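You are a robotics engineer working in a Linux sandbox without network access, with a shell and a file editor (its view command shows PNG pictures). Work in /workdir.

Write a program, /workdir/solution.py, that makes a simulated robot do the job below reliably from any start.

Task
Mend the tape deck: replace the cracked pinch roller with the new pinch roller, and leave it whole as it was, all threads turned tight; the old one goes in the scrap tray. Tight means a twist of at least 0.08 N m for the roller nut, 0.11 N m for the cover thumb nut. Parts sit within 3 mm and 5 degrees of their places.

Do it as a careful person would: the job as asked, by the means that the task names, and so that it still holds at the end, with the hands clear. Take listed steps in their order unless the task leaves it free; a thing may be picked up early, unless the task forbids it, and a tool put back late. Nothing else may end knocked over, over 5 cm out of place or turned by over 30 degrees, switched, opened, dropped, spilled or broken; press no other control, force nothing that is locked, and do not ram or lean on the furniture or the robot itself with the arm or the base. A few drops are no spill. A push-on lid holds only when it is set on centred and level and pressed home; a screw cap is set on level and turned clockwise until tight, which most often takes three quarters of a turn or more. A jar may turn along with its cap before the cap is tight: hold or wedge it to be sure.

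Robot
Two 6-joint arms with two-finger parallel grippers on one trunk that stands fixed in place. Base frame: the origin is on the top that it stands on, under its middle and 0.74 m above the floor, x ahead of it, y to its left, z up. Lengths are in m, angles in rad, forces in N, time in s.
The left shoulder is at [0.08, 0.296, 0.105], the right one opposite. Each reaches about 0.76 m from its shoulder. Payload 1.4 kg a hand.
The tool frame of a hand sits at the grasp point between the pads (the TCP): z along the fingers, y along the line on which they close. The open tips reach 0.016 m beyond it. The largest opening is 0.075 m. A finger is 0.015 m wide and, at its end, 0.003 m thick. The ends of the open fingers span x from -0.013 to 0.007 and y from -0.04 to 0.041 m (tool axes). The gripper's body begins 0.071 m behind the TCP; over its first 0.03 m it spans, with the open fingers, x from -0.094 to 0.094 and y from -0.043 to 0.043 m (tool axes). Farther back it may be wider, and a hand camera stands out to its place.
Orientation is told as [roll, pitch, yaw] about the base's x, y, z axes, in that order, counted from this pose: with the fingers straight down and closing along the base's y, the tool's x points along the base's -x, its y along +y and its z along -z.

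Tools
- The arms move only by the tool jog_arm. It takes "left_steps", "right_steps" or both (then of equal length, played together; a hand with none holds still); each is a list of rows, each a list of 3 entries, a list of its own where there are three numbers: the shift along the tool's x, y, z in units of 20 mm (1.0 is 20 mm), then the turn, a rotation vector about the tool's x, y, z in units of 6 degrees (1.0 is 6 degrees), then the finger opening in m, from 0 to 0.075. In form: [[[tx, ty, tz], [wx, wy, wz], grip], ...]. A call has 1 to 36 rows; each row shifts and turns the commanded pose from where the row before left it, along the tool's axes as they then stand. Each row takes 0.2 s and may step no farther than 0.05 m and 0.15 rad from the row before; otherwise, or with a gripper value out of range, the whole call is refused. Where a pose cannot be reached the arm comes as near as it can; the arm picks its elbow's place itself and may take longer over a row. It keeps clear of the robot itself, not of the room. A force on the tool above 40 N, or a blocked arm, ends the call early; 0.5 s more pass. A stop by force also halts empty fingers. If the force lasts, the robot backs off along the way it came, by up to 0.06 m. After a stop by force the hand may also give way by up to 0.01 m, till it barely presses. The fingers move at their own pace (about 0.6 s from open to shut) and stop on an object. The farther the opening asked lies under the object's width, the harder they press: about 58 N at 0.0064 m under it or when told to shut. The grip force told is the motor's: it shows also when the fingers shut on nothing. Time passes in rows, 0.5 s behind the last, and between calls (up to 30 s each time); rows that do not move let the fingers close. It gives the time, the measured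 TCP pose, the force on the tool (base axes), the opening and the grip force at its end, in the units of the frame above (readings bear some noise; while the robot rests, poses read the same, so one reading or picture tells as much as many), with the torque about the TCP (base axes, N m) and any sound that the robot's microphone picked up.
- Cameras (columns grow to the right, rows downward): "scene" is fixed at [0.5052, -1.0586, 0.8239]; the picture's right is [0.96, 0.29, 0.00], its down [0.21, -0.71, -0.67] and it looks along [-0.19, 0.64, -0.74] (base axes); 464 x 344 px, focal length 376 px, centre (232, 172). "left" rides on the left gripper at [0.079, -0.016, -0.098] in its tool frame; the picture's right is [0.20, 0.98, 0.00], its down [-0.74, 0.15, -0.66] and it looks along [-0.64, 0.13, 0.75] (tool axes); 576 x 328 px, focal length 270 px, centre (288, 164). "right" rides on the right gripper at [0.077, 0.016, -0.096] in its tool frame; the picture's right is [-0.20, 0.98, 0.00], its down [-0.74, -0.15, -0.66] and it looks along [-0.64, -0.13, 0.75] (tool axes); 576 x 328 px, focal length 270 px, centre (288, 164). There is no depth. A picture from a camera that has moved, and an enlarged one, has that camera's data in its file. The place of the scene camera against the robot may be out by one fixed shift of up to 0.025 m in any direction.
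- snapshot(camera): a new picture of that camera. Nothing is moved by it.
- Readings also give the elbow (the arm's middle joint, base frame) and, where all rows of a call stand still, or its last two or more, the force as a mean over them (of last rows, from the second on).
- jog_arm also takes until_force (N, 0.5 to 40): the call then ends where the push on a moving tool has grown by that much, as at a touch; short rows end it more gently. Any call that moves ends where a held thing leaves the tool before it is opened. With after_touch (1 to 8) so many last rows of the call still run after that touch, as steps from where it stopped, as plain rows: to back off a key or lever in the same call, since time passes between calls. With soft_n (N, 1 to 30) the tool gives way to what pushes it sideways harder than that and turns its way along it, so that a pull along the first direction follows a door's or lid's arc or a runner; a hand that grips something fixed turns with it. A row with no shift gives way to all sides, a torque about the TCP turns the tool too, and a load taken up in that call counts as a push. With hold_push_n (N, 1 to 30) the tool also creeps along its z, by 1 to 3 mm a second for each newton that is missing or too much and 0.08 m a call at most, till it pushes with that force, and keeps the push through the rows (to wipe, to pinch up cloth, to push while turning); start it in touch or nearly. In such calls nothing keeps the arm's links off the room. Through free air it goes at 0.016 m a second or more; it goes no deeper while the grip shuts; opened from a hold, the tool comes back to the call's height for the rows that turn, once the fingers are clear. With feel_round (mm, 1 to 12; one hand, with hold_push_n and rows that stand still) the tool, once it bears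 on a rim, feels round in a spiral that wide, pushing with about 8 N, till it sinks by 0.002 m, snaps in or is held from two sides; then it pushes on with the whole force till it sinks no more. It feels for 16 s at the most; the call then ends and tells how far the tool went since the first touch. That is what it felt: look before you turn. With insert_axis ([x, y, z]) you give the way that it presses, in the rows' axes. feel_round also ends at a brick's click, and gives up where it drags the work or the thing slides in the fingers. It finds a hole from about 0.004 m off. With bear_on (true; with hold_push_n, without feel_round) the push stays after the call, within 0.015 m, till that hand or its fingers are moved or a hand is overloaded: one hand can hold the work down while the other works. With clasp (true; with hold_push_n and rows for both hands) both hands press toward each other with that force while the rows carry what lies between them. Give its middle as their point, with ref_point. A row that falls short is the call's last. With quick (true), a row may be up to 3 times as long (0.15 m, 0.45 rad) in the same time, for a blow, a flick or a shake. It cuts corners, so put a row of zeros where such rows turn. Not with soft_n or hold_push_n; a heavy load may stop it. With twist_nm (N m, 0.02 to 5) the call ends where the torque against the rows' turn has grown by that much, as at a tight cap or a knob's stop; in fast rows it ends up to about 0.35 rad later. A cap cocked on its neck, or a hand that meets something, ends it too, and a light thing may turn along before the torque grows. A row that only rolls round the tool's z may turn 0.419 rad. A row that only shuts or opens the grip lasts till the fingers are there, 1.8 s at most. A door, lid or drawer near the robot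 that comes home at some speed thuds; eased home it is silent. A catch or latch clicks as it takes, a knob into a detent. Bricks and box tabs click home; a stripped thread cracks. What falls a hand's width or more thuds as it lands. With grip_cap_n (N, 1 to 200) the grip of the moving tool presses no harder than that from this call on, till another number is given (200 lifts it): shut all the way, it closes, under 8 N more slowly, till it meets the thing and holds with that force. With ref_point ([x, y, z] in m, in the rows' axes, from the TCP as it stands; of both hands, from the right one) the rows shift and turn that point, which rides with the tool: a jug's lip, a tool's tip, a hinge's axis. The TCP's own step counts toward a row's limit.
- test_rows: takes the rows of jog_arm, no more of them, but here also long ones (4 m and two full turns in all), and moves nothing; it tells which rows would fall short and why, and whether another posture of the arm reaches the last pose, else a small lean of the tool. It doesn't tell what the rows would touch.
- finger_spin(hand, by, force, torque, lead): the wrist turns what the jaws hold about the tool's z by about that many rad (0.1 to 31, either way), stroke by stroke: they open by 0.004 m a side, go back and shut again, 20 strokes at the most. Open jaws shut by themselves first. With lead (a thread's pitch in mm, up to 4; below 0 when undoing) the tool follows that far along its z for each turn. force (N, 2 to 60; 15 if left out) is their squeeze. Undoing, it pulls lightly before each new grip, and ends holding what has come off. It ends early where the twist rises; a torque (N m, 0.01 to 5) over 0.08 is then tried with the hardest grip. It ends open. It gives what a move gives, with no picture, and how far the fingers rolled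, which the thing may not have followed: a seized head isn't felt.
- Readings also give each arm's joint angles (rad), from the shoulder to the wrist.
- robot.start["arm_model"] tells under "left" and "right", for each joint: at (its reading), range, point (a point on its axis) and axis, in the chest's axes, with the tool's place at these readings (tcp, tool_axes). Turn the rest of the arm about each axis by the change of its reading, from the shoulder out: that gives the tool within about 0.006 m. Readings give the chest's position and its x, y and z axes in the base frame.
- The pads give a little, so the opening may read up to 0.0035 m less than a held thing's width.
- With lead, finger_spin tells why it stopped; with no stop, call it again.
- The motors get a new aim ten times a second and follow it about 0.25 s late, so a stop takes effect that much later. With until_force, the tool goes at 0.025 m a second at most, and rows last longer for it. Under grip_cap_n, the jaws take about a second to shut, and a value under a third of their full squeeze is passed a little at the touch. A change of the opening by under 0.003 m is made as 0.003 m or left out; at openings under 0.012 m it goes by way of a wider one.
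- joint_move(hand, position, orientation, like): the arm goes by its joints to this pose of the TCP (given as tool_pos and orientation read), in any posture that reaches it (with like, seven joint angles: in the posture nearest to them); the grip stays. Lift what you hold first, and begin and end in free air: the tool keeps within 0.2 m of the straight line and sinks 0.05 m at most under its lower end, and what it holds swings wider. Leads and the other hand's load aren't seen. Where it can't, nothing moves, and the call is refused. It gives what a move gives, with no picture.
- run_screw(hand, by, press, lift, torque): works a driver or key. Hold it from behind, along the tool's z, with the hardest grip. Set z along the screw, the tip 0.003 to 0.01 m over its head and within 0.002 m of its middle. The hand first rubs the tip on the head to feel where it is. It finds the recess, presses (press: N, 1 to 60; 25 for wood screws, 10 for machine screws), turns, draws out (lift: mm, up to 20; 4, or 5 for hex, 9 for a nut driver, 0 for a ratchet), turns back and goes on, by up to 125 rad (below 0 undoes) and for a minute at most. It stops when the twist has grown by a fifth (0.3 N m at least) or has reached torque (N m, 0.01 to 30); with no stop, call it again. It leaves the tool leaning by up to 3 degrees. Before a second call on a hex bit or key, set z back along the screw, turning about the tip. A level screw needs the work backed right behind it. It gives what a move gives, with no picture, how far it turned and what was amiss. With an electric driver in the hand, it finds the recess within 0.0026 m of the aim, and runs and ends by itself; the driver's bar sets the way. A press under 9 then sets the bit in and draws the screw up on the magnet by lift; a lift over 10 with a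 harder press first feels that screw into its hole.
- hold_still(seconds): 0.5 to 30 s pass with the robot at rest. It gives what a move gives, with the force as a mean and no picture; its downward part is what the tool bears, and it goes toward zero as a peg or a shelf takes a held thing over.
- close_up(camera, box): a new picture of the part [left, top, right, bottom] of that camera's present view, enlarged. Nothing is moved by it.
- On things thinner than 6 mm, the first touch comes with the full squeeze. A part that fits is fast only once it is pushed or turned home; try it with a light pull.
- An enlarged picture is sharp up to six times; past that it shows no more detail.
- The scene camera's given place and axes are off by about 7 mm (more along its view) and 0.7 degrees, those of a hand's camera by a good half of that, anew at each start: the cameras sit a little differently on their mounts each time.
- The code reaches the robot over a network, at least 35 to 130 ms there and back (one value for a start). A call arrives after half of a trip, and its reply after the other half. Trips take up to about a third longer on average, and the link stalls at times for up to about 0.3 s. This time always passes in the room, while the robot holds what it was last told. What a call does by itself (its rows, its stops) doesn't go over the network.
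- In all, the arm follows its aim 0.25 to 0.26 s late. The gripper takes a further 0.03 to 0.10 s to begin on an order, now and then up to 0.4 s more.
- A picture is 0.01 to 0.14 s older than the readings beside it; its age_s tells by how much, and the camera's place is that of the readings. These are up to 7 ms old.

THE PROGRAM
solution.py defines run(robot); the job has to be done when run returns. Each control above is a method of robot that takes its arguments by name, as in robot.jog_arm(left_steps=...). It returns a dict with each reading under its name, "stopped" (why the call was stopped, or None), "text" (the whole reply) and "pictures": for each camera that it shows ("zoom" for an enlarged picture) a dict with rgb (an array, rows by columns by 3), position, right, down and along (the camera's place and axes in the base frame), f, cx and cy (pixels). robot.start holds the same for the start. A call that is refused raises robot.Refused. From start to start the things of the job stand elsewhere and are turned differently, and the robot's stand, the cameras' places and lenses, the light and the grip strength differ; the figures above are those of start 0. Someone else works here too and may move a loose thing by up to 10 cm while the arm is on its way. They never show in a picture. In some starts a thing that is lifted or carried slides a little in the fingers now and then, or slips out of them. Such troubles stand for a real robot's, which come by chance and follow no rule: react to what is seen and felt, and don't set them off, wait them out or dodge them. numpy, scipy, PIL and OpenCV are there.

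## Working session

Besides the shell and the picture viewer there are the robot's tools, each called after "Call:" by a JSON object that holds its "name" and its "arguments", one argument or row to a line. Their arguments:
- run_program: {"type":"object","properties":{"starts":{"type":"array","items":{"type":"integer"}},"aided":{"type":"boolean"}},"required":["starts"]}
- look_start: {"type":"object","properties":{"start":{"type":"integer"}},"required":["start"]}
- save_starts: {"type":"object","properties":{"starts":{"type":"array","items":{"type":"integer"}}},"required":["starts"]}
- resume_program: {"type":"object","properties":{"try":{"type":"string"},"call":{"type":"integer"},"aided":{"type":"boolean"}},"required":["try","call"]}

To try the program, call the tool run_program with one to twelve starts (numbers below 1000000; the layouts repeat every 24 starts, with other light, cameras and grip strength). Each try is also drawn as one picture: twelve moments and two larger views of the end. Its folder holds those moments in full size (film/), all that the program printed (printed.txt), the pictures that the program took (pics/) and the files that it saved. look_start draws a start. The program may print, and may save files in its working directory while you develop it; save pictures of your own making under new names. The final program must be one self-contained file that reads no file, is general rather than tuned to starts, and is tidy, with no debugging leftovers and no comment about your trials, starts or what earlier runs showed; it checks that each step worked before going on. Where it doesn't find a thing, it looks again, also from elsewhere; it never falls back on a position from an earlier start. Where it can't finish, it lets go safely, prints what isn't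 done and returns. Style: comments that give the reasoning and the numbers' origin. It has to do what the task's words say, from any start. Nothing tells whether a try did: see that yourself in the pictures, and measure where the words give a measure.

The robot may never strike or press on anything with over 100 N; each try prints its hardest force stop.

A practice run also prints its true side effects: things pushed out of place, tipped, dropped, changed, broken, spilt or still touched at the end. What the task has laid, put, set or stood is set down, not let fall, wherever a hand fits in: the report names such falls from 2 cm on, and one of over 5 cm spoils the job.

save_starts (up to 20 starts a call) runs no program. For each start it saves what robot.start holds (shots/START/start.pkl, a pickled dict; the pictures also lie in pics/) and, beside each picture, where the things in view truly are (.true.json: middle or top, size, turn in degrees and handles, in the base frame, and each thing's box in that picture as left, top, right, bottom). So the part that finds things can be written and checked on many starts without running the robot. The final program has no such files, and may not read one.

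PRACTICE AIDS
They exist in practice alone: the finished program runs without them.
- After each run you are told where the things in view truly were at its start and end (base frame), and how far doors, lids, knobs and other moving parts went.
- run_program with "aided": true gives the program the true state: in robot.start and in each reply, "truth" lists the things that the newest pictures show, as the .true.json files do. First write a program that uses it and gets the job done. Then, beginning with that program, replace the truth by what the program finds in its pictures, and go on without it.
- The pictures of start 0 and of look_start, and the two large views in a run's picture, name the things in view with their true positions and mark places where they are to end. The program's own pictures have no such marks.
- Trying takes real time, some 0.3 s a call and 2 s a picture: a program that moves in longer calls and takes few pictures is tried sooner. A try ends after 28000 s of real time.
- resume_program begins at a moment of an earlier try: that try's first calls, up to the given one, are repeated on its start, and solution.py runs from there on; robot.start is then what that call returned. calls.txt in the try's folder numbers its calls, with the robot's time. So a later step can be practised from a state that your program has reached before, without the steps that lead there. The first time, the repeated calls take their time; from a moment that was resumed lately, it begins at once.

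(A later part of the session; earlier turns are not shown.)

```bash
cd /workdir; cat src/50_eyes.py; cat dev/harness.py; cat dev/e18.py; cat dev/e11.py; cat dev/build.sh
```

```text
# ---------------------------------------------------------------- the hand camera

class Eyes:
    """Finds the hand's true pose over the deck, and the loose things, in the hand camera's pictures."""

    def __init__(self, robot, arm, things):
        self.robot, self.arm, self.things = robot, arm, things
        # The pose of the tool in the camera's axes: as told at first, then as the fingers show.
        self.tool_view = inverse(Picture(robot.start['pictures']['right']).camera) @ read_pose(robot.start)
        self.picture = None

    def snapshot(self, camera='right'):
        return Picture(self.robot.snapshot(camera=camera)['pictures'][camera])

    def close_up(self, view, point, zoom):
        half = self.picture.size / zoom / 2
        middle = np.clip(self.picture.project(view, point), half, self.picture.size - half)
        corners = np.round(np.r_[middle - half, middle + half]).astype(int).tolist()
        return Picture(self.robot.close_up(camera='right', box=corners)['pictures']['zoom'])

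    def view(self):
        return self.tool_view @ inverse(self.arm.pose())

    def hand_mask(self, picture):
        return picture.mask(self.tool_view, hand_solids(self.arm.opening))

    def pose_of(self, thing):
        return thing.place if thing.held is None else self.arm.pose() @ thing.held

    def solids(self, but=None):
        return [apply(self.pose_of(thing), thing.solid) for thing in self.things
                if thing is not but and self.pose_of(thing) is not None]

    def fit_fingers(self):
        """The camera sits up to 12 mm and half a degree off its told place; the fingers show where."""
        self.picture = self.snapshot()
        samples, pose = finger_outline(self.arm.opening), self.tool_view
        for picture, reaches in ((self.picture, (16, 10, 6, 4, 2)), (self.close_up(pose, (0, 0, 0), 2.6), (5, 3, 2))):
            fit = Fit(picture, np.eye(4), pose, lambda view: samples[picture.shows(view, samples[:, :3])],
                      [6 * MM] * 3 + [0.25 * DEG] * 3, reaches)
            pose = fit.pose
        log('fingers %.2f' % fit.share, inverse(pose)[:3, 3] / MM)  # DEV
        if fit.share > 0.7:
            self.tool_view = pose
        return fit.share > 0.7

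    def track(self, spread, reaches):
        """Fits the deck in the picture, from the arm's idea of its pose. Gives the fit and the true pose."""
        picture, tool = self.picture, self.arm.pose()
        hand_mask, solids = self.hand_mask(picture), FIXTURES + self.solids()
        # The deck is fitted as a body that turns about the place of the fingertips.
        pivot = frame(tool[:3, 3])

        def outline(pivot_view):
            deck_view = pivot_view @ inverse(pivot)
            samples = deck_outline(inverse(deck_view)[:3, 3])
            samples = samples[picture.shows(deck_view, samples[:, :3], hand_mask | picture.mask(deck_view, solids))]
            samples[:, :3] -= pivot[:3, 3]
            return samples

        fit = Fit(picture, self.view(), pivot, outline, np.repeat(spread, 3), reaches)
        return fit, pivot @ inverse(fit.pose) @ tool

    def look(self, refit=False):
        """Takes a picture and corrects the arm's idea of its pose by what it shows of the deck."""
        self.picture = self.snapshot()
        fit, tool = self.track((2 * MM, 0.6 * DEG), (6, 4, 2.5, 1.5))
        log('  look %.2f %d' % (fit.share, fit.count), difference(tool, self.arm.pose())[:3] / MM, (difference(tool, self.arm.pose())[3:] / DEG).round(1))  # DEV
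        good = fit.share > 0.7 and fit.count > 20
        if good:
            self.arm.learn(tool, refit and fit.count > 70)
        return good

    def catch_deck(self, tries):
        """The same from a rough idea, by fits from guesses ever farther off. At first the wrist's
        joints are out by up to 6 degrees, and the scene camera's idea of the deck by up to 70 mm."""
        arm, chance = self.arm, np.random.default_rng(0)
        self.picture, correction = self.snapshot(), arm.correction
        for k in range(tries):
            reach = min(20 + 0.3 * k, 90) * MM
            arm.correction = correction + chance.uniform(-1, 1, 6) * [reach, reach, 0, *[3 * DEG] * 3] * (k > 0)
            fit, tool = self.track((20 * MM, 5 * DEG), (16, 14, 10, 8, 6, 4, 2.5, 1.5))
            arm.correction = correction
            if fit.share > 0.78 and fit.count > 90:     # a wrong fit finds up to two thirds of the edges
                log('  caught %d %.2f %d' % (k, fit.share, fit.count), difference(tool, arm.pose())[:3] / MM)  # DEV
                arm.learn(tool, True)
                return True
        return False

    def fit(self, thing, world, guess, spread, picture=None):
        """Fits a thing in a close-up of the latest picture; world is the view of its pose's frame."""
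        if picture is None:
            extent = np.ptp(self.picture.project(world @ guess, thing.face[:, :3]), axis=0)
            zoom = np.min(self.picture.size / (extent + 30))
            picture = self.close_up(world @ guess, (0, 0, thing.height), min(zoom, 3.5)) if zoom > 1.5 else self.picture
        hidden = self.hand_mask(picture)

        def outline(view):
            samples = thing.outline(inverse(view)[:3, 3])
            return samples[picture.shows(view, samples[:, :3], hidden)]

        pixel = np.linalg.norm(apply(world @ guess, (0, 0, 0))) / picture.focal
        reaches = np.maximum(np.array([3, 2, 1.2, 0.8, 0.8]) * MM / pixel, 2)
        fit = Fit(picture, world, guess, outline, spread, reaches, least_contrast=5)
        # A wrong fit finds under a third of the edges; on a shiny nut a right one may find only half.
        fit.picture, fit.good = picture, fit.share > 0.45 and fit.count > 0.3 * len(thing.face)
        log('  fit', thing.name, '%.2f %d/%d' % (fit.share, fit.count, len(thing.face)), fit.pose[:3, 3] / MM, 'd', difference(fit.pose, guess)[:3] / MM, (difference(fit.pose, guess)[3:] / DEG).round(1))  # DEV
        return fit

    def measure(self, thing, guess=None, least_share=0):
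        """Refines where a thing stands; tells whether it is there."""
        guess = thing.place if guess is None else guess
        # Heights on the deck are known; the table's is known less well, so far from the deck.
        rise = 0.2 * MM if guess[2, 3] > 0.05 else 3 * MM
        fit = self.fit(thing, self.view(), guess, [3 * MM, 3 * MM, rise, 0.05 * DEG, 0.05 * DEG, 3 * DEG])
        good = fit.good and fit.share > least_share
        if good:
            thing.place = fit.pose
        return good

    def gauge(self, thing, heights):
        """Finds how high a thing sits on its pin, near one of the heights; tells whether it is there."""
        fits, picture = [], None
        for height in heights:
            guess = level((*thing.home[:2], height), 0 if isinstance(thing, Cover) else heading(thing.place))
            fits.append(self.fit(thing, self.view(), guess, [0.4 * MM, 0.4 * MM, 3 * MM, 1e-3, 1e-3, 1 * DEG], picture))
            picture = fits[-1].picture
        best = max(fits, key=lambda fit: fit.count)
        good = best.good and np.linalg.norm(best.pose[:2, 3] - thing.home[:2]) < 2 * MM
        if good:
            thing.place = best.pose
        return good

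    def measure_held(self, thing):
        """Checks how a thing sits in the fingers, and takes it in if it has slid."""
        fit = self.fit(thing, self.tool_view, thing.held, [2 * MM, 2 * MM, 0.2 * MM, 0.1 * DEG, 0.1 * DEG, 2 * DEG])
        if not fit.good or np.linalg.norm(difference(fit.pose, thing.held)[:3]) > 0.6 * MM:
            # Between flat pads it can only shift along them and pivot about the closing line.
            slid = self.fit(thing, self.tool_view, thing.held, [2 * MM, 0.5 * MM, 2 * MM, 0.3 * DEG, 4 * DEG, 1 * DEG],
                            fit.picture)
            fit = slid if slid.count > 0.9 * fit.count else fit
        if fit.good:
            thing.held = fit.pose
        return fit.good

    def search(self, thing, centre, reach, allowed=None):
        """Looks for a thing that stands at centre's height; gives the score and the pose."""
        view, hidden = self.view(), self.hand_mask(self.picture)
        if centre[2] < 0.05:
            hidden |= self.picture.mask(view, [DECK_SOLID])
        size = np.abs(thing.face[:, :2]).max()
        top = TopView(self.picture, view, centre + [0, 0, thing.height], reach + size, 1 * MM, hidden)
        free = np.linalg.norm((top.points - centre)[..., :2], axis=2) < reach
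        if allowed is not None:
            free &= allowed(top.points)
        score, pose = top.find(thing.face, thing.yaws, free)
        log('  search', thing.name, '%.2f' % score, pose[:3, 3] / MM)  # DEV
        # Both ends of the cover look alike: it is taken to lie nearly the way it did.
        yaw = 0 if thing.place is None else heading(thing.place)
        if len(thing.yaws) > 1:
            yaw += wrapped(2 * (heading(pose) - yaw)) / 2
        return score, level(pose[:3, 3] - [0, 0, thing.height], yaw)

    def search_tray(self, centre, reach):
        """The score and the pose of a red oblong on the table: up to 1 for its inside and 1 for around it."""
        view = self.view()
        hidden = self.hand_mask(self.picture) | self.picture.mask(view, [DECK_SOLID, *self.solids()])
        top = TopView(self.picture, view, np.r_[centre[:2], 0.014], reach + 0.09, 3 * MM, hidden)
        # Its red is over 1.8 times its green in any light; the table's is under 1.3 times.
        red = np.where(top.colour[..., 0] > 1.55 * top.colour[..., 1], 1.0, -1.0)[..., None] * top.seen[..., None]

        def score_map(pose):
            return (top.scores(red, apply(pose, TRAY_INSIDE), np.ones((len(TRAY_INSIDE), 1)))
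                    - top.scores(red, apply(pose, TRAY_AROUND), np.ones((len(TRAY_AROUND), 1))))

        near = np.linalg.norm(top.points[..., :2] - centre[:2], axis=2) < reach
        score, pose = top.best(score_map, np.arange(0, 180, 6) * DEG, near)
        log('  tray %.2f' % score, pose[:3, 3] / MM, '%.0f' % (heading(pose) / DEG))  # DEV
        return score, raised(pose, TRAY_FLOOR - pose[2, 3])


# ======== dev harness
import pickle, time, traceback
np.set_printoptions(precision=1, suppress=True, linewidth=250)
OUT=open('trace.txt','w')
class Rec:
    def __init__(s,r): s.r=r;s.start=r.start;s.Refused=r.Refused;s.log=[('start',{},r.start)];s.t=0;s.base=0
    def __getattr__(s,name):
        def f(**k):
            r=getattr(s.r,name)(**k);s.t=r.get('time',s.t)
            s.log.append((name,k,dict(r,state=JOB and (JOB.hand.arm.pose(),JOB.hand.eyes.tool_view,JOB.hand.arm.opening))))
            ex={a:v for a,v in r.items() if not a.startswith(('left_','right_','chest','text','pictures','truth','time','right joints allow','taken','stopped in','stops so')) and v is not None and name not in('close_up','test_rows')}
            if ex: log('   !!',name,str(ex)[:250])
            return r
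        return f
    def save(s): pickle.dump(s.log,open('log.pkl','wb'))
REC=None;JOB=None;T0=time.time()
def truth(robot,key='nut'):
    for n,k,r in robot.log[::-1]:
        if 'truth' in r: return [(t['name'][:9],t['centre'],t['yaw'],t['tilt']) for t in r['truth'] if key in t['name'] and 'centre' in t]
def log(*a): print(f'[{REC.base+len(REC.log)-1} {REC.t:.0f}s]',*a,file=OUT,flush=True)
def show(arm,tag,target=None,*more):
    P=arm.pose();r=arm.reading
    tilt=np.degrees(turn_vector(P[:3,:3]@upright((0,0,0),yaw_of(P))[:3,:3].T))[:2]
    log(tag,*(('p',P[:3,3]*1e3) if target is None else('err',difference(P,target)[:3]*1e3)),'yaw %.1f'%np.degrees(yaw_of(P)),'tilt',tilt,'F',*r['right_ft_force'],'M',*r['right_moment'],'w %.1f'%(arm.opening*1e3),r['right_grip_force'],*more)
import io
class Pick(pickle.Pickler):
    def persistent_id(s,o):
        if o is REC: return 'robot'
        if isinstance(o,type) and o.__name__ in CLASSES: return o.__name__
class Unpick(pickle.Unpickler):
    def persistent_load(s,p): return REC if p=='robot' else globals()[p]
CLASSES='Job Arm Eyes Kinematics Ring Cover Nut Hand Picture'.split()
def savestate(name,job):
    with open(name+'.pkl','wb') as f: Pick(f).dump((job,REC.base+len(REC.log)-1))
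    log('STATE',name,'real %.0f'%(time.time()-T0))
def loadstate(f):
    global JOB
    JOB,REC.base=Unpick(open('/workdir/runs/'+f+'.pkl','rb')).load();return JOB
def fresh(robot):
    global JOB
    JOB=Job(robot);return JOB
def dosteps(job,a=0,b=99):
    for i,(name,step) in list(enumerate(job.steps()))[a:b]:
        log('=====',i,name);step();savestate('s%d'%i,job)
def run(robot):
    global REC
    REC=Rec(robot)
    try: main(REC)
    except Exception:
        log(traceback.format_exc()[-900:]);print('EXC',traceback.format_exc().splitlines()[-1])
    finally: REC.save()
# fault injection: the fingers let go of a carried thing once in about half of the carries
class Dropper:
    def __init__(s,r,p):
        s.r=r;s.start=r.start;s.Refused=r.Refused;s.p=p
        s.rng=np.random.default_rng(int(r.start['pictures']['scene']['rgb'].astype(int).sum()));s.step=0;s.seen={};s.thing=None
    def __getattr__(s,n): return getattr(s.r,n)
    def jog_arm(s,right_steps,**k):
        thing=JOB and JOB.hand.carried
        if not thing: s.thing=None;return s.r.jog_arm(right_steps=right_steps,**k)
        P=JOB.hand.arm.pose()
        if s.thing is not thing: s.thing=thing;s.z0=P[2,3]-(.012 if isinstance(thing,Nut) and thing.on_pin() else 0)
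        if s.step not in s.seen:
            s.seen[s.step]=int(s.rng.integers(0,3) if s.rng.random()<.55 else s.rng.integers(3,11)) if s.rng.random()<s.p(s.step) else None
        if s.seen[s.step] is not None:
            for i,(t,w,g) in enumerate(right_steps):
                P=P@frame(np.array(t)*.02,turn(np.array(w)*6*DEG))
                if P[2,3]-s.z0>.025:
                    s.seen[s.step]-=1
                    if s.seen[s.step]<0:
                        s.seen[s.step]=None;z=[[0,0,0],[0,0,0],0]
                        go=(right_steps[i+1:i+4]+[z]*3)[:3];wide=min(thing.width+.012,.075)
                        log('DROP',thing.name,'at',(P@thing.held)[:3,3]*1e3)
                        s.r.jog_arm(right_steps=(right_steps[:i+1]+[[a,b,wide] for a,b,_ in go])[:36],**k)
                        s.r.hold_still(seconds=.6)
                        r=s.r.jog_arm(right_steps=[[[0,0,0],[0,0,0],0.005]])
                        r=s.r.hold_still(seconds=1.5)
                        log('LIES',[(t['name'][:12],(apply(inverse(JOB.hand.arm.deck),t['centre'])*1e3).round().tolist(),t['tilt']) for t in r.get('truth',[]) if 'centre' in t and any(w in t['name'] for w in thing.name.split()[-1:]+['washer']*(thing.name=='spacer'))])
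                        return dict(r,stopped='dropped by the harness')
        return s.r.jog_arm(right_steps=right_steps,**k)
CHANCE=lambda step:.5
def main(robot):
    robot.r=D=Dropper(robot.r,CHANCE)
    job=fresh(robot)
    try:
        for i,(name,step) in enumerate(job.steps()):
            D.step=i;log('=====',i,name);step();savestate('s%d'%i,job)
    finally: job.hand.retire()
def main(robot):
    job=fresh(robot)
    try: dosteps(job)
    finally: job.hand.retire()
#!/bin/bash
cd /workdir; cat src/[0-6]*.py dev/harness.py "$@" > solution.py; python3 -m py_compile solution.py && echo built
```

```bash
cd /workdir; cat tmp/lib.py; cat tmp/t10.py; for s in 72 73 74 75 76 77 78 80 82 86 87 94; do echo "--- $s"; grep -h -E "DROP|LIES|held thing" runs/027_start$s/trace.txt | cut -c1-190; done
```

```text
import glob,pickle,sys,time,os
for f in sorted(glob.glob('/workdir/src/[0-6]*.py')): exec(compile(open(f).read(),f,'exec'))
np.set_printoptions(precision=2, suppress=True, linewidth=200)
def log(*a): print(*a)
def show(*a): pass
class Unpick(pickle.Unpickler):
    def persistent_load(s,p): return None if p=='robot' else globals()[p]
def loadstate(f): return Unpick(open('/workdir/runs/'+f+'.pkl','rb')).load()[0]
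def load(run): return pickle.load(open(f'/workdir/runs/{run}/log.pkl','rb'))
def views(L,idx):
    out=[]
    for i in idx:
        n,k,r=L[i];P,tv,op=r['state'];out.append((tv@inverse(P),Picture(list(r['pictures'].values())[0]),tv,op))
    return out
def multi(x0,make,pics,reaches=(10,6,4,3),least=6):
    x=np.array(x0,float)
    for reach in reaches:
        obs=[]
        for view,p,tv,op in pics:
            s=make(x,inverse(view)[:3,3]);ok=p.shows(view,s[:,:3],p.mask(tv,hand_solids(op)))
            if ok.sum()<3:continue
            px,nr=p.normals(view,s);o,c=p.edges(px,nr,s[:,9],reach);ok&=c>least
            obs.append((view,p,ok,(px+o[:,None]*nr)[ok],nr[ok],inverse(view)[:3,3]))
        f=lambda x:np.concatenate([((p.project(v,make(x,e)[ok,:3])-g)*n).sum(1) for v,p,ok,g,n,e in obs])
        r=least_squares(f,x,loss='cauchy',f_scale=reach/4);x=r.x
    return x,round(np.median(np.abs(r.fun)),2),len(r.fun)
def overlay(pics,shapes,name,cols=3,fx=1.0):
    ims=[]
    for view,p,tv,op in pics:
        im=cv2.resize((255*(p.rgb[...,::-1]/255)**.6).astype(np.uint8),None,fx=fx,fy=fx,interpolation=cv2.INTER_CUBIC)
        for s in shapes:
            for u in (p.project(view,s[:,:3])+.5)*fx-.5:cv2.circle(im,tuple(np.round(u).astype(int).tolist()),1,(0,255,0),-1)
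        ims.append(cv2.resize(im,(int(576*fx),int(328*fx))))
    while len(ims)%cols: ims.append(0*ims[0])
    cv2.imwrite(name,np.vstack([np.hstack(ims[i:i+cols]) for i in range(0,len(ims),cols)]))
def plot(name,grid,ylim,w=500,h=130):
    """grid[r][c]=(title,[(x,y,colour)],vlines)"""
    rows=[]
    for row in grid:
        ims=[]
        for title,series,vl in row:
            im=np.full((h,w,3),255,np.uint8);xs=np.concatenate([np.asarray(s[0],float) for s in series]);x0,x1=xs.min(),xs.max()+1e-9
            X=lambda x:int(5+(x-x0)/(x1-x0)*(w-10));Y=lambda y:int(h/2-np.clip(y/ylim,-1,1)*(h/2-2))
            for y in (-.5,0,.5): cv2.line(im,(0,Y(y*ylim)),(w,Y(y*ylim)),(200,200,200) if y else (120,120,120))
            for x in vl: cv2.line(im,(X(x),0),(X(x),h),(0,0,255))
            for xs,ys,col in series:
                for x,y in zip(xs,ys): cv2.circle(im,(X(x),Y(y)),2,col,-1)
            cv2.putText(im,title,(3,12),0,.4,(0,0,0));cv2.rectangle(im,(0,0),(w-1,h-1),(0,0,0));ims.append(im)
        rows.append(np.hstack(ims))
    cv2.imwrite(name,np.vstack(rows))
def commands(L):
    K=Kinematics(L[0][2]);P=read_pose(L[0][2]);q=np.array(L[0][2]['right_joint angles'])[K.JOINTS];out={}
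    for i,(n,k,r) in enumerate(L):
        if n=='jog_arm':
            qs=[]
            for s,w,g in k['right_steps']:
                P=P@frame(np.array(s)*0.02,turn(np.array(w)*6*DEG));q=K.solve(P,q,K.low,K.high);qs.append(q)
            rough=np.array(r['right_joint angles'])[K.JOINTS];m=K.solve(read_pose(r),rough,rough-.02,rough+.02)
            if r['stopped'] or 'short by' in r['text']: P=read_pose(r);q=m
            out[i]=(np.array(qs),m)
    return out
exec(open('/workdir/tmp/lib.py').read())
run=sys.argv[1];key=sys.argv[2]
L=load(run);last=None;tot=0
for i,(n,k,r) in enumerate(L):
    if 'truth' in r:
        for t in r['truth']:
            if key in t['name'] and 'centre' in t:
                cur=(tuple(t['centre']),t['yaw'],t['tilt'])
                if cur!=last: print(i,n,cur,'M',r.get('right_moment'),'w',r.get('right_width'),{a:b for a,b in t.items() if a not in('name','centre','yaw','tilt','box','size')} if last is None else '')
                last=cur
--- 72
[80 174s]    !! jog_arm {'stopped': 'stopped in row 12 (right hand): the held thing left the tool; the commanded pose is now the measured one'}
[144 322s] DROP right thumb nut at [ 63.8  63.7 138.5]
[144 322s] LIES [('cover thumb ', [-53.0, 69.0, 75.0], 180), ('cover thumb ', [73.0, 62.0, 75.0], 0)]
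[161 352s] DROP head cover at [ 5.7 -0.8 96. ]
[161 352s] LIES [('head cover', [4.0, 1.0, 91.0], 0), ('cover thumb ', [-53.0, 69.0, 76.0], 180), ('cover thumb ', [73.0, 62.0, 76.0], 0)]
[164 363s]    !! jog_arm {'stopped': 'stopped in row 9 (right hand): the held thing left the tool; the commanded pose is now the measured one'}
[245 542s] DROP roller nut at [ 28.3  -8.  132.1]
[245 542s] LIES [('roller nut', [60.0, -7.0, 74.0], 180), ('cover thumb ', [-53.0, 69.0, 75.0], 180), ('cover thumb ', [73.0, 62.0, 75.0], 0)]
[312 616s] DROP spacer at [ 16.6  -5.6 137.4]
[312 616s] LIES []
[367 681s] DROP cracked roller at [ 21.1  -5.1 108.3]
[367 681s] LIES []
[411 748s] DROP new roller at [-305.9   45.4  139.3]
[411 748s] LIES [('new pinch ro', [-295.0, 48.0, 8.0], 0)]
[479 824s] DROP spacer at [117.5  66.  105.4]
[479 824s] LIES []
[729 1158s] DROP left thumb nut at [-61.7  58.3 104.3]
[729 1158s] LIES [('cover thumb ', [-53.0, 68.0, 76.0], 180), ('cover thumb ', [74.0, 62.0, 76.0], 0)]
--- 73
[233 502s] DROP roller nut at [ 12.2  -5.2 126.2]
[233 502s] LIES []
[314 594s] DROP cracked roller at [ 15.7  -8.2 101.1]
[314 594s] LIES [('new pinch ro', [-252.0, 33.0, 9.0], 0), ('roller nut', [112.0, -22.0, 76.0], 180), ('cracked pinc', [10.0, -15.0, 82.0], 0)]
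[652 919s]    !! jog_arm {'stopped': 'stopped in row 7 (right hand): the held thing left the tool; the commanded pose is now the measured one'}
[797 1152s] DROP left thumb nut at [-71.8  53.1 118. ]
[797 1152s] LIES [('cover thumb ', [-77.0, 50.0, 77.0], 0), ('cover thumb ', [55.0, 52.0, 77.0], 0)]
--- 74
[220 484s] DROP roller nut at [ 13.8  -4.6 123.1]
[220 484s] LIES [('roller nut', [20.0, 7.0, 103.0], 0), ('cover thumb ', [-67.0, 71.0, 73.0], 0), ('cover thumb ', [63.0, 75.0, 73.0], 0)]
[258 530s] DROP spacer at [ 26.1   1.5 123. ]
[258 530s] LIES [('nylon spacer', [20.0, 6.0, 88.0], 0)]
[304 583s] DROP cracked roller at [ 16.1  -4.8 109.7]
[304 583s] LIES [('new pinch ro', [-254.0, 61.0, 5.0], 0), ('roller nut', [119.0, -1.0, 72.0], 0), ('cracked pinc', [20.0, 5.0, 78.0], 0)]
[348 649s] DROP new roller at [-263.7   47.4   90. ]
[348 649s] LIES [('new pinch ro', [-253.0, 56.0, 5.0], 0)]
[367 677s]    !! jog_arm {'stopped': 'stopped in row 6 (right hand): the held thing left the tool; the commanded pose is now the measured one'}
[412 727s] DROP spacer at [ 12.9  -5.8 141.2]
[412 727s] LIES []
[692 1156s] DROP right thumb nut at [58.3 60.3 94.8]
[692 1156s] LIES [('cover thumb ', [-70.0, 8.0, 115.0], 0), ('cover thumb ', [63.0, 74.0, 74.0], 0)]
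--- 75
[76 164s] DROP left thumb nut at [-68.    2.1 135.3]
[76 164s] LIES [('cover thumb ', [-79.0, -19.0, 122.0], 90), ('cover thumb ', [69.0, -3.0, 117.0], 0)]
--- 76
[234 497s] DROP roller nut at [ 13.5  -5.1 124.2]
[234 497s] LIES [('roller nut', [16.0, -0.0, 105.0], 18), ('cover thumb ', [-67.0, 69.0, 74.0], 0), ('cover thumb ', [66.0, 70.0, 74.0], 0)]
--- 77
[78 164s] DROP left thumb nut at [-66.3   3.8 144.5]
[78 164s] LIES [('cover thumb ', [-83.0, -9.0, 123.0], 0), ('cover thumb ', [57.0, -8.0, 118.0], 0)]
[182 360s] DROP head cover at [  0.6   2.2 106.1]
[182 360s] LIES [('head cover', [-15.0, -11.0, 107.0], 0), ('cover thumb ', [-78.0, 56.0, 76.0], 0), ('cover thumb ', [52.0, 57.0, 76.0], 0)]
--- 78
[243 503s] DROP roller nut at [ 14.9  -5.2 136.3]
[243 503s] LIES [('roller nut', [6.0, -21.0, 107.0], 0), ('cover thumb ', [-78.0, 47.0, 77.0], 0), ('cover thumb ', [51.0, 46.0, 77.0], 0)]
[306 576s] DROP cracked roller at [ 21.5  -5.2 108.4]
[306 576s] LIES [('new pinch ro', [-229.0, 144.0, 9.0], 0), ('roller nut', [105.0, -32.0, 76.0], 0), ('cracked pinc', [6.0, -22.0, 82.0], 0)]
[350 637s] DROP new roller at [-219.7  153.4   49.4]
[350 637s] LIES [('new pinch ro', [-229.0, 146.0, 9.0], 0)]
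[439 731s] DROP roller nut at [ 17.5  -4.6 136.4]
[439 731s] LIES [('roller nut', [40.0, -23.0, 76.0], 180), ('cover thumb ', [-78.0, 47.0, 77.0], 0), ('cover thumb ', [51.0, 46.0, 77.0], 0)]
[641 1009s] DROP left thumb nut at [-72.   20.3 132.6]
[641 1009s] LIES [('cover thumb ', [-78.0, 22.0, 77.0], 0), ('cover thumb ', [51.0, 46.0, 77.0], 0)]
--- 80
[248 525s] DROP spacer at [ 11.3 -10.2 122.2]
[248 525s] LIES [('nylon spacer', [-5.0, -37.0, 78.0], 90)]
--- 82
[169 340s] DROP head cover at [ -7.1  -2.3 131.3]
[169 340s] LIES [('head cover', [-5.0, -5.0, 92.0], 0), ('cover thumb ', [-72.0, 57.0, 77.0], 0), ('cover thumb ', [58.0, 59.0, 77.0], 0)]
[292 571s] DROP cracked roller at [ 23.   -1.3 108.7]
[292 571s] LIES [('new pinch ro', [-331.0, 83.0, 8.0], 0), ('roller nut', [111.0, -19.0, 75.0], 0), ('cracked pinc', [15.0, -9.0, 81.0], 0)]
[333 632s] DROP new roller at [-327.7   82.9   51.5]
[333 632s] LIES [('new pinch ro', [-330.0, 83.0, 9.0], 0)]
[412 716s] DROP roller nut at [108.2 -14.6 106.8]
[412 716s] LIES [('roller nut', [109.0, -20.0, 76.0], 0), ('cover thumb ', [-72.0, 57.0, 77.0], 0), ('cover thumb ', [58.0, 59.0, 77.0], 0)]
[531 915s] DROP head cover at [ -2.2 133.  158.7]
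[531 915s] LIES [('head cover', [-6.0, 131.0, 91.0], 0), ('cover thumb ', [-72.0, 57.0, 77.0], 0), ('cover thumb ', [58.0, 59.0, 77.0], 0)]
[677 1168s] DROP right thumb nut at [ 61.1  63.  136.6]
[677 1168s] LIES [('cover thumb ', [-74.0, -4.0, 118.0], 0), ('cover thumb ', [57.0, 55.0, 77.0], 0)]
--- 86
[487 872s] DROP left thumb nut at [-66.6  59.8 136.9]
[487 872s] LIES [('cover thumb ', [-73.0, 57.0, 76.0], 0), ('cover thumb ', [57.0, 57.0, 76.0], 0)]
[612 1075s] DROP right thumb nut at [ 60.3  52.5 105.9]
[612 1075s] LIES [('cover thumb ', [-78.0, -6.0, 117.0], 0), ('cover thumb ', [53.0, 54.0, 76.0], 0)]
--- 87
[152 333s] DROP right thumb nut at [ 68.7  -0.2 135.3]
[152 333s] LIES [('cover thumb ', [-62.0, 63.0, 74.0], 0), ('cover thumb ', [75.0, 0.0, 120.0], 0)]
[172 365s]    !! jog_arm {'stopped': 'stopped in row 5 (right hand): the held thing left the tool; the commanded pose is now the measured one'}
[258 548s] DROP roller nut at [ 18.6  -4.4 136.4]
[258 548s] LIES []
--- 94
[72 166s] DROP left thumb nut at [-67.4   2.  134.6]
[72 166s] LIES [('cover thumb ', [-75.0, 1.0, 119.0], 0), ('cover thumb ', [65.0, 2.0, 114.0], 0)]
[74 174s]    !! jog_arm {'stopped': 'stopped in row 5 (right hand): the held thing left the tool; the commanded pose is now the measured one'}
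```

```bash
cd /workdir; for p in "72 164" "73 652" "74 367" "87 172" "94 74"; do set -- $p; echo "=== $1 $2"; n=$(grep -n "^\[$2 " runs/027_start$1/trace.txt | head -1 | cut -d: -f1); sed -n "$((n-8)),$((n+8))p" runs/027_start$1/trace.txt | grep -v pulse | cut -c1-200; done
```

```text
=== 72 164
    ~~~~~~~~~^^^^^^^^^^^^^^^^^^^^^^^^^^^^^^^^^^^^^^^^^^^^^^^^^^^^^^^^^^^^^^^^^^^^^^^^^^^^^^^^^^^^^^^^
  File "solution.py", line 974, in move
    self.give_way(poses[-1])
    ~~~~~~~~~~~~~^^^^^^^^^^^
  File "solution.py", line 982, in give_way
    raise Blocked('the hand is blocked')
<run_path>.Blocked: the hand is blocked

[164 363s]    !! jog_arm {'stopped': 'stopped in row 9 (right hand): the held thing left the tool; the commanded pose is now the measured one'}
[164 363s] LOST e
    self.move(self.holding_at((*here[:2, 3], height), heading(here)), slack=1, pace=pace, dither=0.7)
    ~~~~~~~~~^^^^^^^^^^^^^^^^^^^^^^^^^^^^^^^^^^^^^^^^^^^^^^^^^^^^^^^^^^^^^^^^^^^^^^^^^^^^^^^^^^^^^^^^
  File "solution.py", line 969, in move
    self.check_hold()
    ~~~~~~~~~~~~~~~^^
  File "solution.py", line 988, in check_hold
    raise Lost(f'the {thing.name} is lost')
=== 73 652
[645 912s]   lined [-1.4 -0.9  0.2] [-1.9  3.2  0.2]
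[650 917s]   look 0.85 98 [-0.1 -0.1 -0.2] [0. 0. 0.]
[651 917s]   fit roller nut 0.54 37/83 [-2.7  1.7 17.4] d [-0.  -0.1  0. ] [ 0.  -0.   0.2]
[651 917s]   lined [-0.2 -0.2 -0.2] [-1.7  3.   0.4]
[652 919s]    !! jog_arm {'stopped': 'stopped in row 7 (right hand): the held thing left the tool; the commanded pose is now the measured one'}
[652 919s] LOST py", line 1367, in shift
    put()
    ~~~^^
  File "solution.py", line 1522, in <lambda>
    self.hand.shift(part, lambda: self.hand.put_on(yaw),
                                  ~~~~~~~~~~~~~~~~^^^^^
  File "solution.py", line 1309, in put_on
    self.check_hold()
=== 74 367
[357 664s] chose room 10 lean 0 roll -10
[360 670s]   look 1.00 6 [-0.3 -0.4 -1.2] [-0.1  0.3 -0.1]
[360 670s]   search new roller 0.87 [-257.5   51.    13.6]
[361 670s]   fit new roller 0.90 131/145 [-257.2   51.1    0.9] d [0.3 0.1 0.4] [-0.  0.  0.]
[363 673s] at new roller err [ 0.1 -0.2 -0.1] yaw 92.9 tilt [-0.2 -0.2] F 0.0 0.3 1.0 M 0.01 0.03 -0.01 w 47.0 0.0
[366 675s]   fit new roller 0.78 96/145 [-257.1   50.1    1.9] d [ 0.1 -1.   0.9] [ 0.  0. -0.]
[366 675s] holds p [-257.3   50.7   18.9] yaw 92.9 tilt [-0.2 -0.2] F 0.5 -0.3 -0.3 M 0.05 -0.02 -0.01 w 31.3 24.9 held [ 0.6 -0.  17.1]
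[367 677s]    !! jog_arm {'stopped': 'stopped in row 6 (right hand): the held thing left the tool; the commanded pose is now the measured one'}
[367 677s] LOST .clear + 2 * MM), yaw))
    ~~~~~~~~~~~^^^^^^^^^^^^^^^^^^^^^^^^^^^^^^^^^^^^^^^^^^^^^^^^^^^^^^^^^^^^^^^
  File "solution.py", line 1009, in travel
    self.move(up, pace=0.015)
    ~~~~~~~~~^^^^^^^^^^^^^^^^
  File "solution.py", line 969, in move
    self.check_hold()
    ~~~~~~~~~~~~~~~^^
=== 87 172
[160 352s]   search right thumb nut 0.88 [ 70.2   0.2 128.4]
[161 352s]   fit right thumb nut 0.94 73/78 [ 69.9   0.4 115.4] d [-0.3  0.2  0. ] [-0.  0. -0.]
[163 355s]   look 0.89 131 [ 0.6 -0.6 -0.8] [ 0.2 -0.1  0. ]
[164 356s] at right thumb nut err [ 0.3 -0.5 -0.3] yaw 20.9 tilt [0.2 0.3] F -0.2 -0.4 -0.2 M -0.02 0.01 -0.01 w 37.0 0.1
[166 359s] pull 7.5 err [-0.3  0.1  7.5] yaw 20.9 tilt [ 0.8 -1.2] F 0.1 -0.1 -0.1 M 0.0 0.03 -0.03 w 21.1 50.8
[167 361s] slid p [ 70.8   1.  147.3] yaw 21.0 tilt [ 0.4 -0. ] F 0.4 -0.3 -0.2 M 0.0 -0.03 0.01 w 21.1 51.4 [0.4 0.6 0.6]
[170 361s] chose room 10 lean 0 roll 30
[172 365s]    !! jog_arm {'stopped': 'stopped in row 5 (right hand): the held thing left the tool; the commanded pose is now the measured one'}
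[172 365s] LOST n travel
    self.move(*across, **({'pace': 0.015, 'spin': 0.13} if self.carried is self.cover else {}))
    ~~~~~~~~~^^^^^^^^^^^^^^^^^^^^^^^^^^^^^^^^^^^^^^^^^^^^^^^^^^^^^^^^^^^^^^^^^^^^^^^^^^^^^^^^^^
  File "solution.py", line 969, in move
    self.check_hold()
    ~~~~~~~~~~~~~~~^^
  File "solution.py", line 988, in check_hold
    raise Lost(f'the {thing.name} is lost')
=== 94 74
[66 150s] pull 0.3 err [-0.1 -0.2  0.3] yaw -90.9 tilt [ 0.4 -1.1] F 2.2 -0.4 -4.9 M 0.1 0.11 0.04 w 21.3 22.5
[68 156s] turned 6.77 err [ 0.  -0.5 -0.1] yaw 164.4 tilt [-0.3  0.2] F -0.8 0.5 0.6 M 0.01 -0.01 0.04 w 21.3 21.9
[70 162s] back err [ 0.2  0.1 -1.4] yaw -90.7 tilt [-0.1 -0.2] F 0.2 0.4 0.0 M 0.01 0.0 -0.01 w 37.2 0.2
[72 166s] pull 6.4 err [-0.8 -0.5  6.4] yaw -90.6 tilt [ 0.7 -2. ] F -1.0 -1.0 0.0 M 0.01 0.0 0.04 w 21.6 22.6
[72 166s] DROP left thumb nut at [-67.4   2.  134.6]
[72 166s] LIES [('cover thumb ', [-75.0, 1.0, 119.0], 0), ('cover thumb ', [65.0, 2.0, 114.0], 0)]
[73 172s]    !! jog_arm {'stopped': 'dropped by the harness'}
[74 174s]    !! jog_arm {'stopped': 'stopped in row 5 (right hand): the held thing left the tool; the commanded pose is now the measured one'}
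[74 174s] LOST f.move(self.holding_at((*here[:2, 3], height), heading(here)), slack=1, pace=pace, dither=0.7)
    ~~~~~~~~~^^^^^^^^^^^^^^^^^^^^^^^^^^^^^^^^^^^^^^^^^^^^^^^^^^^^^^^^^^^^^^^^^^^^^^^^^^^^^^^^^^^^^^^^
  File "solution.py", line 974, in move
    self.give_way(poses[-1])
    ~~~~~~~~~~~~~^^^^^^^^^^^
  File "solution.py", line 982, in give_way
    raise Blocked('the hand is blocked')
<run_path>.Blocked: the hand is blocked
```

```bash
cd /workdir; ls runs/027_start72 | head -30; cat runs/027_start72/printed.txt | tail -20; ls runs | tail -40 | tr '\n' ' '
```

```text
calls.txt
film
film.png
log.pkl
pics
printed.txt
s0.pkl
s1.pkl
s10.pkl
s11.pkl
s2.pkl
s3.pkl
s4.pkl
s5.pkl
s6.pkl
s7.pkl
s8.pkl
s9.pkl
solution.py
trace.txt
EXC <run_path>.Failure: the left thumb nut does not run down its thread
023_start2 023_start20 023_start3 023_start5 024_start20 025_start24 025_start26 025_start30 025_start33 025_start35 025_start43 025_start44 025_start49 025_start52 025_start55 025_start58 025_start60 026_start33 026_start35 026_start43 026_start44 026_start45 026_start47 026_start55 026_start60 026_start61 026_start66 026_start70 027_start72 027_start73 027_start74 027_start75 027_start76 027_start77 027_start78 027_start80 027_start82 027_start86 027_start87 027_start94 
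```

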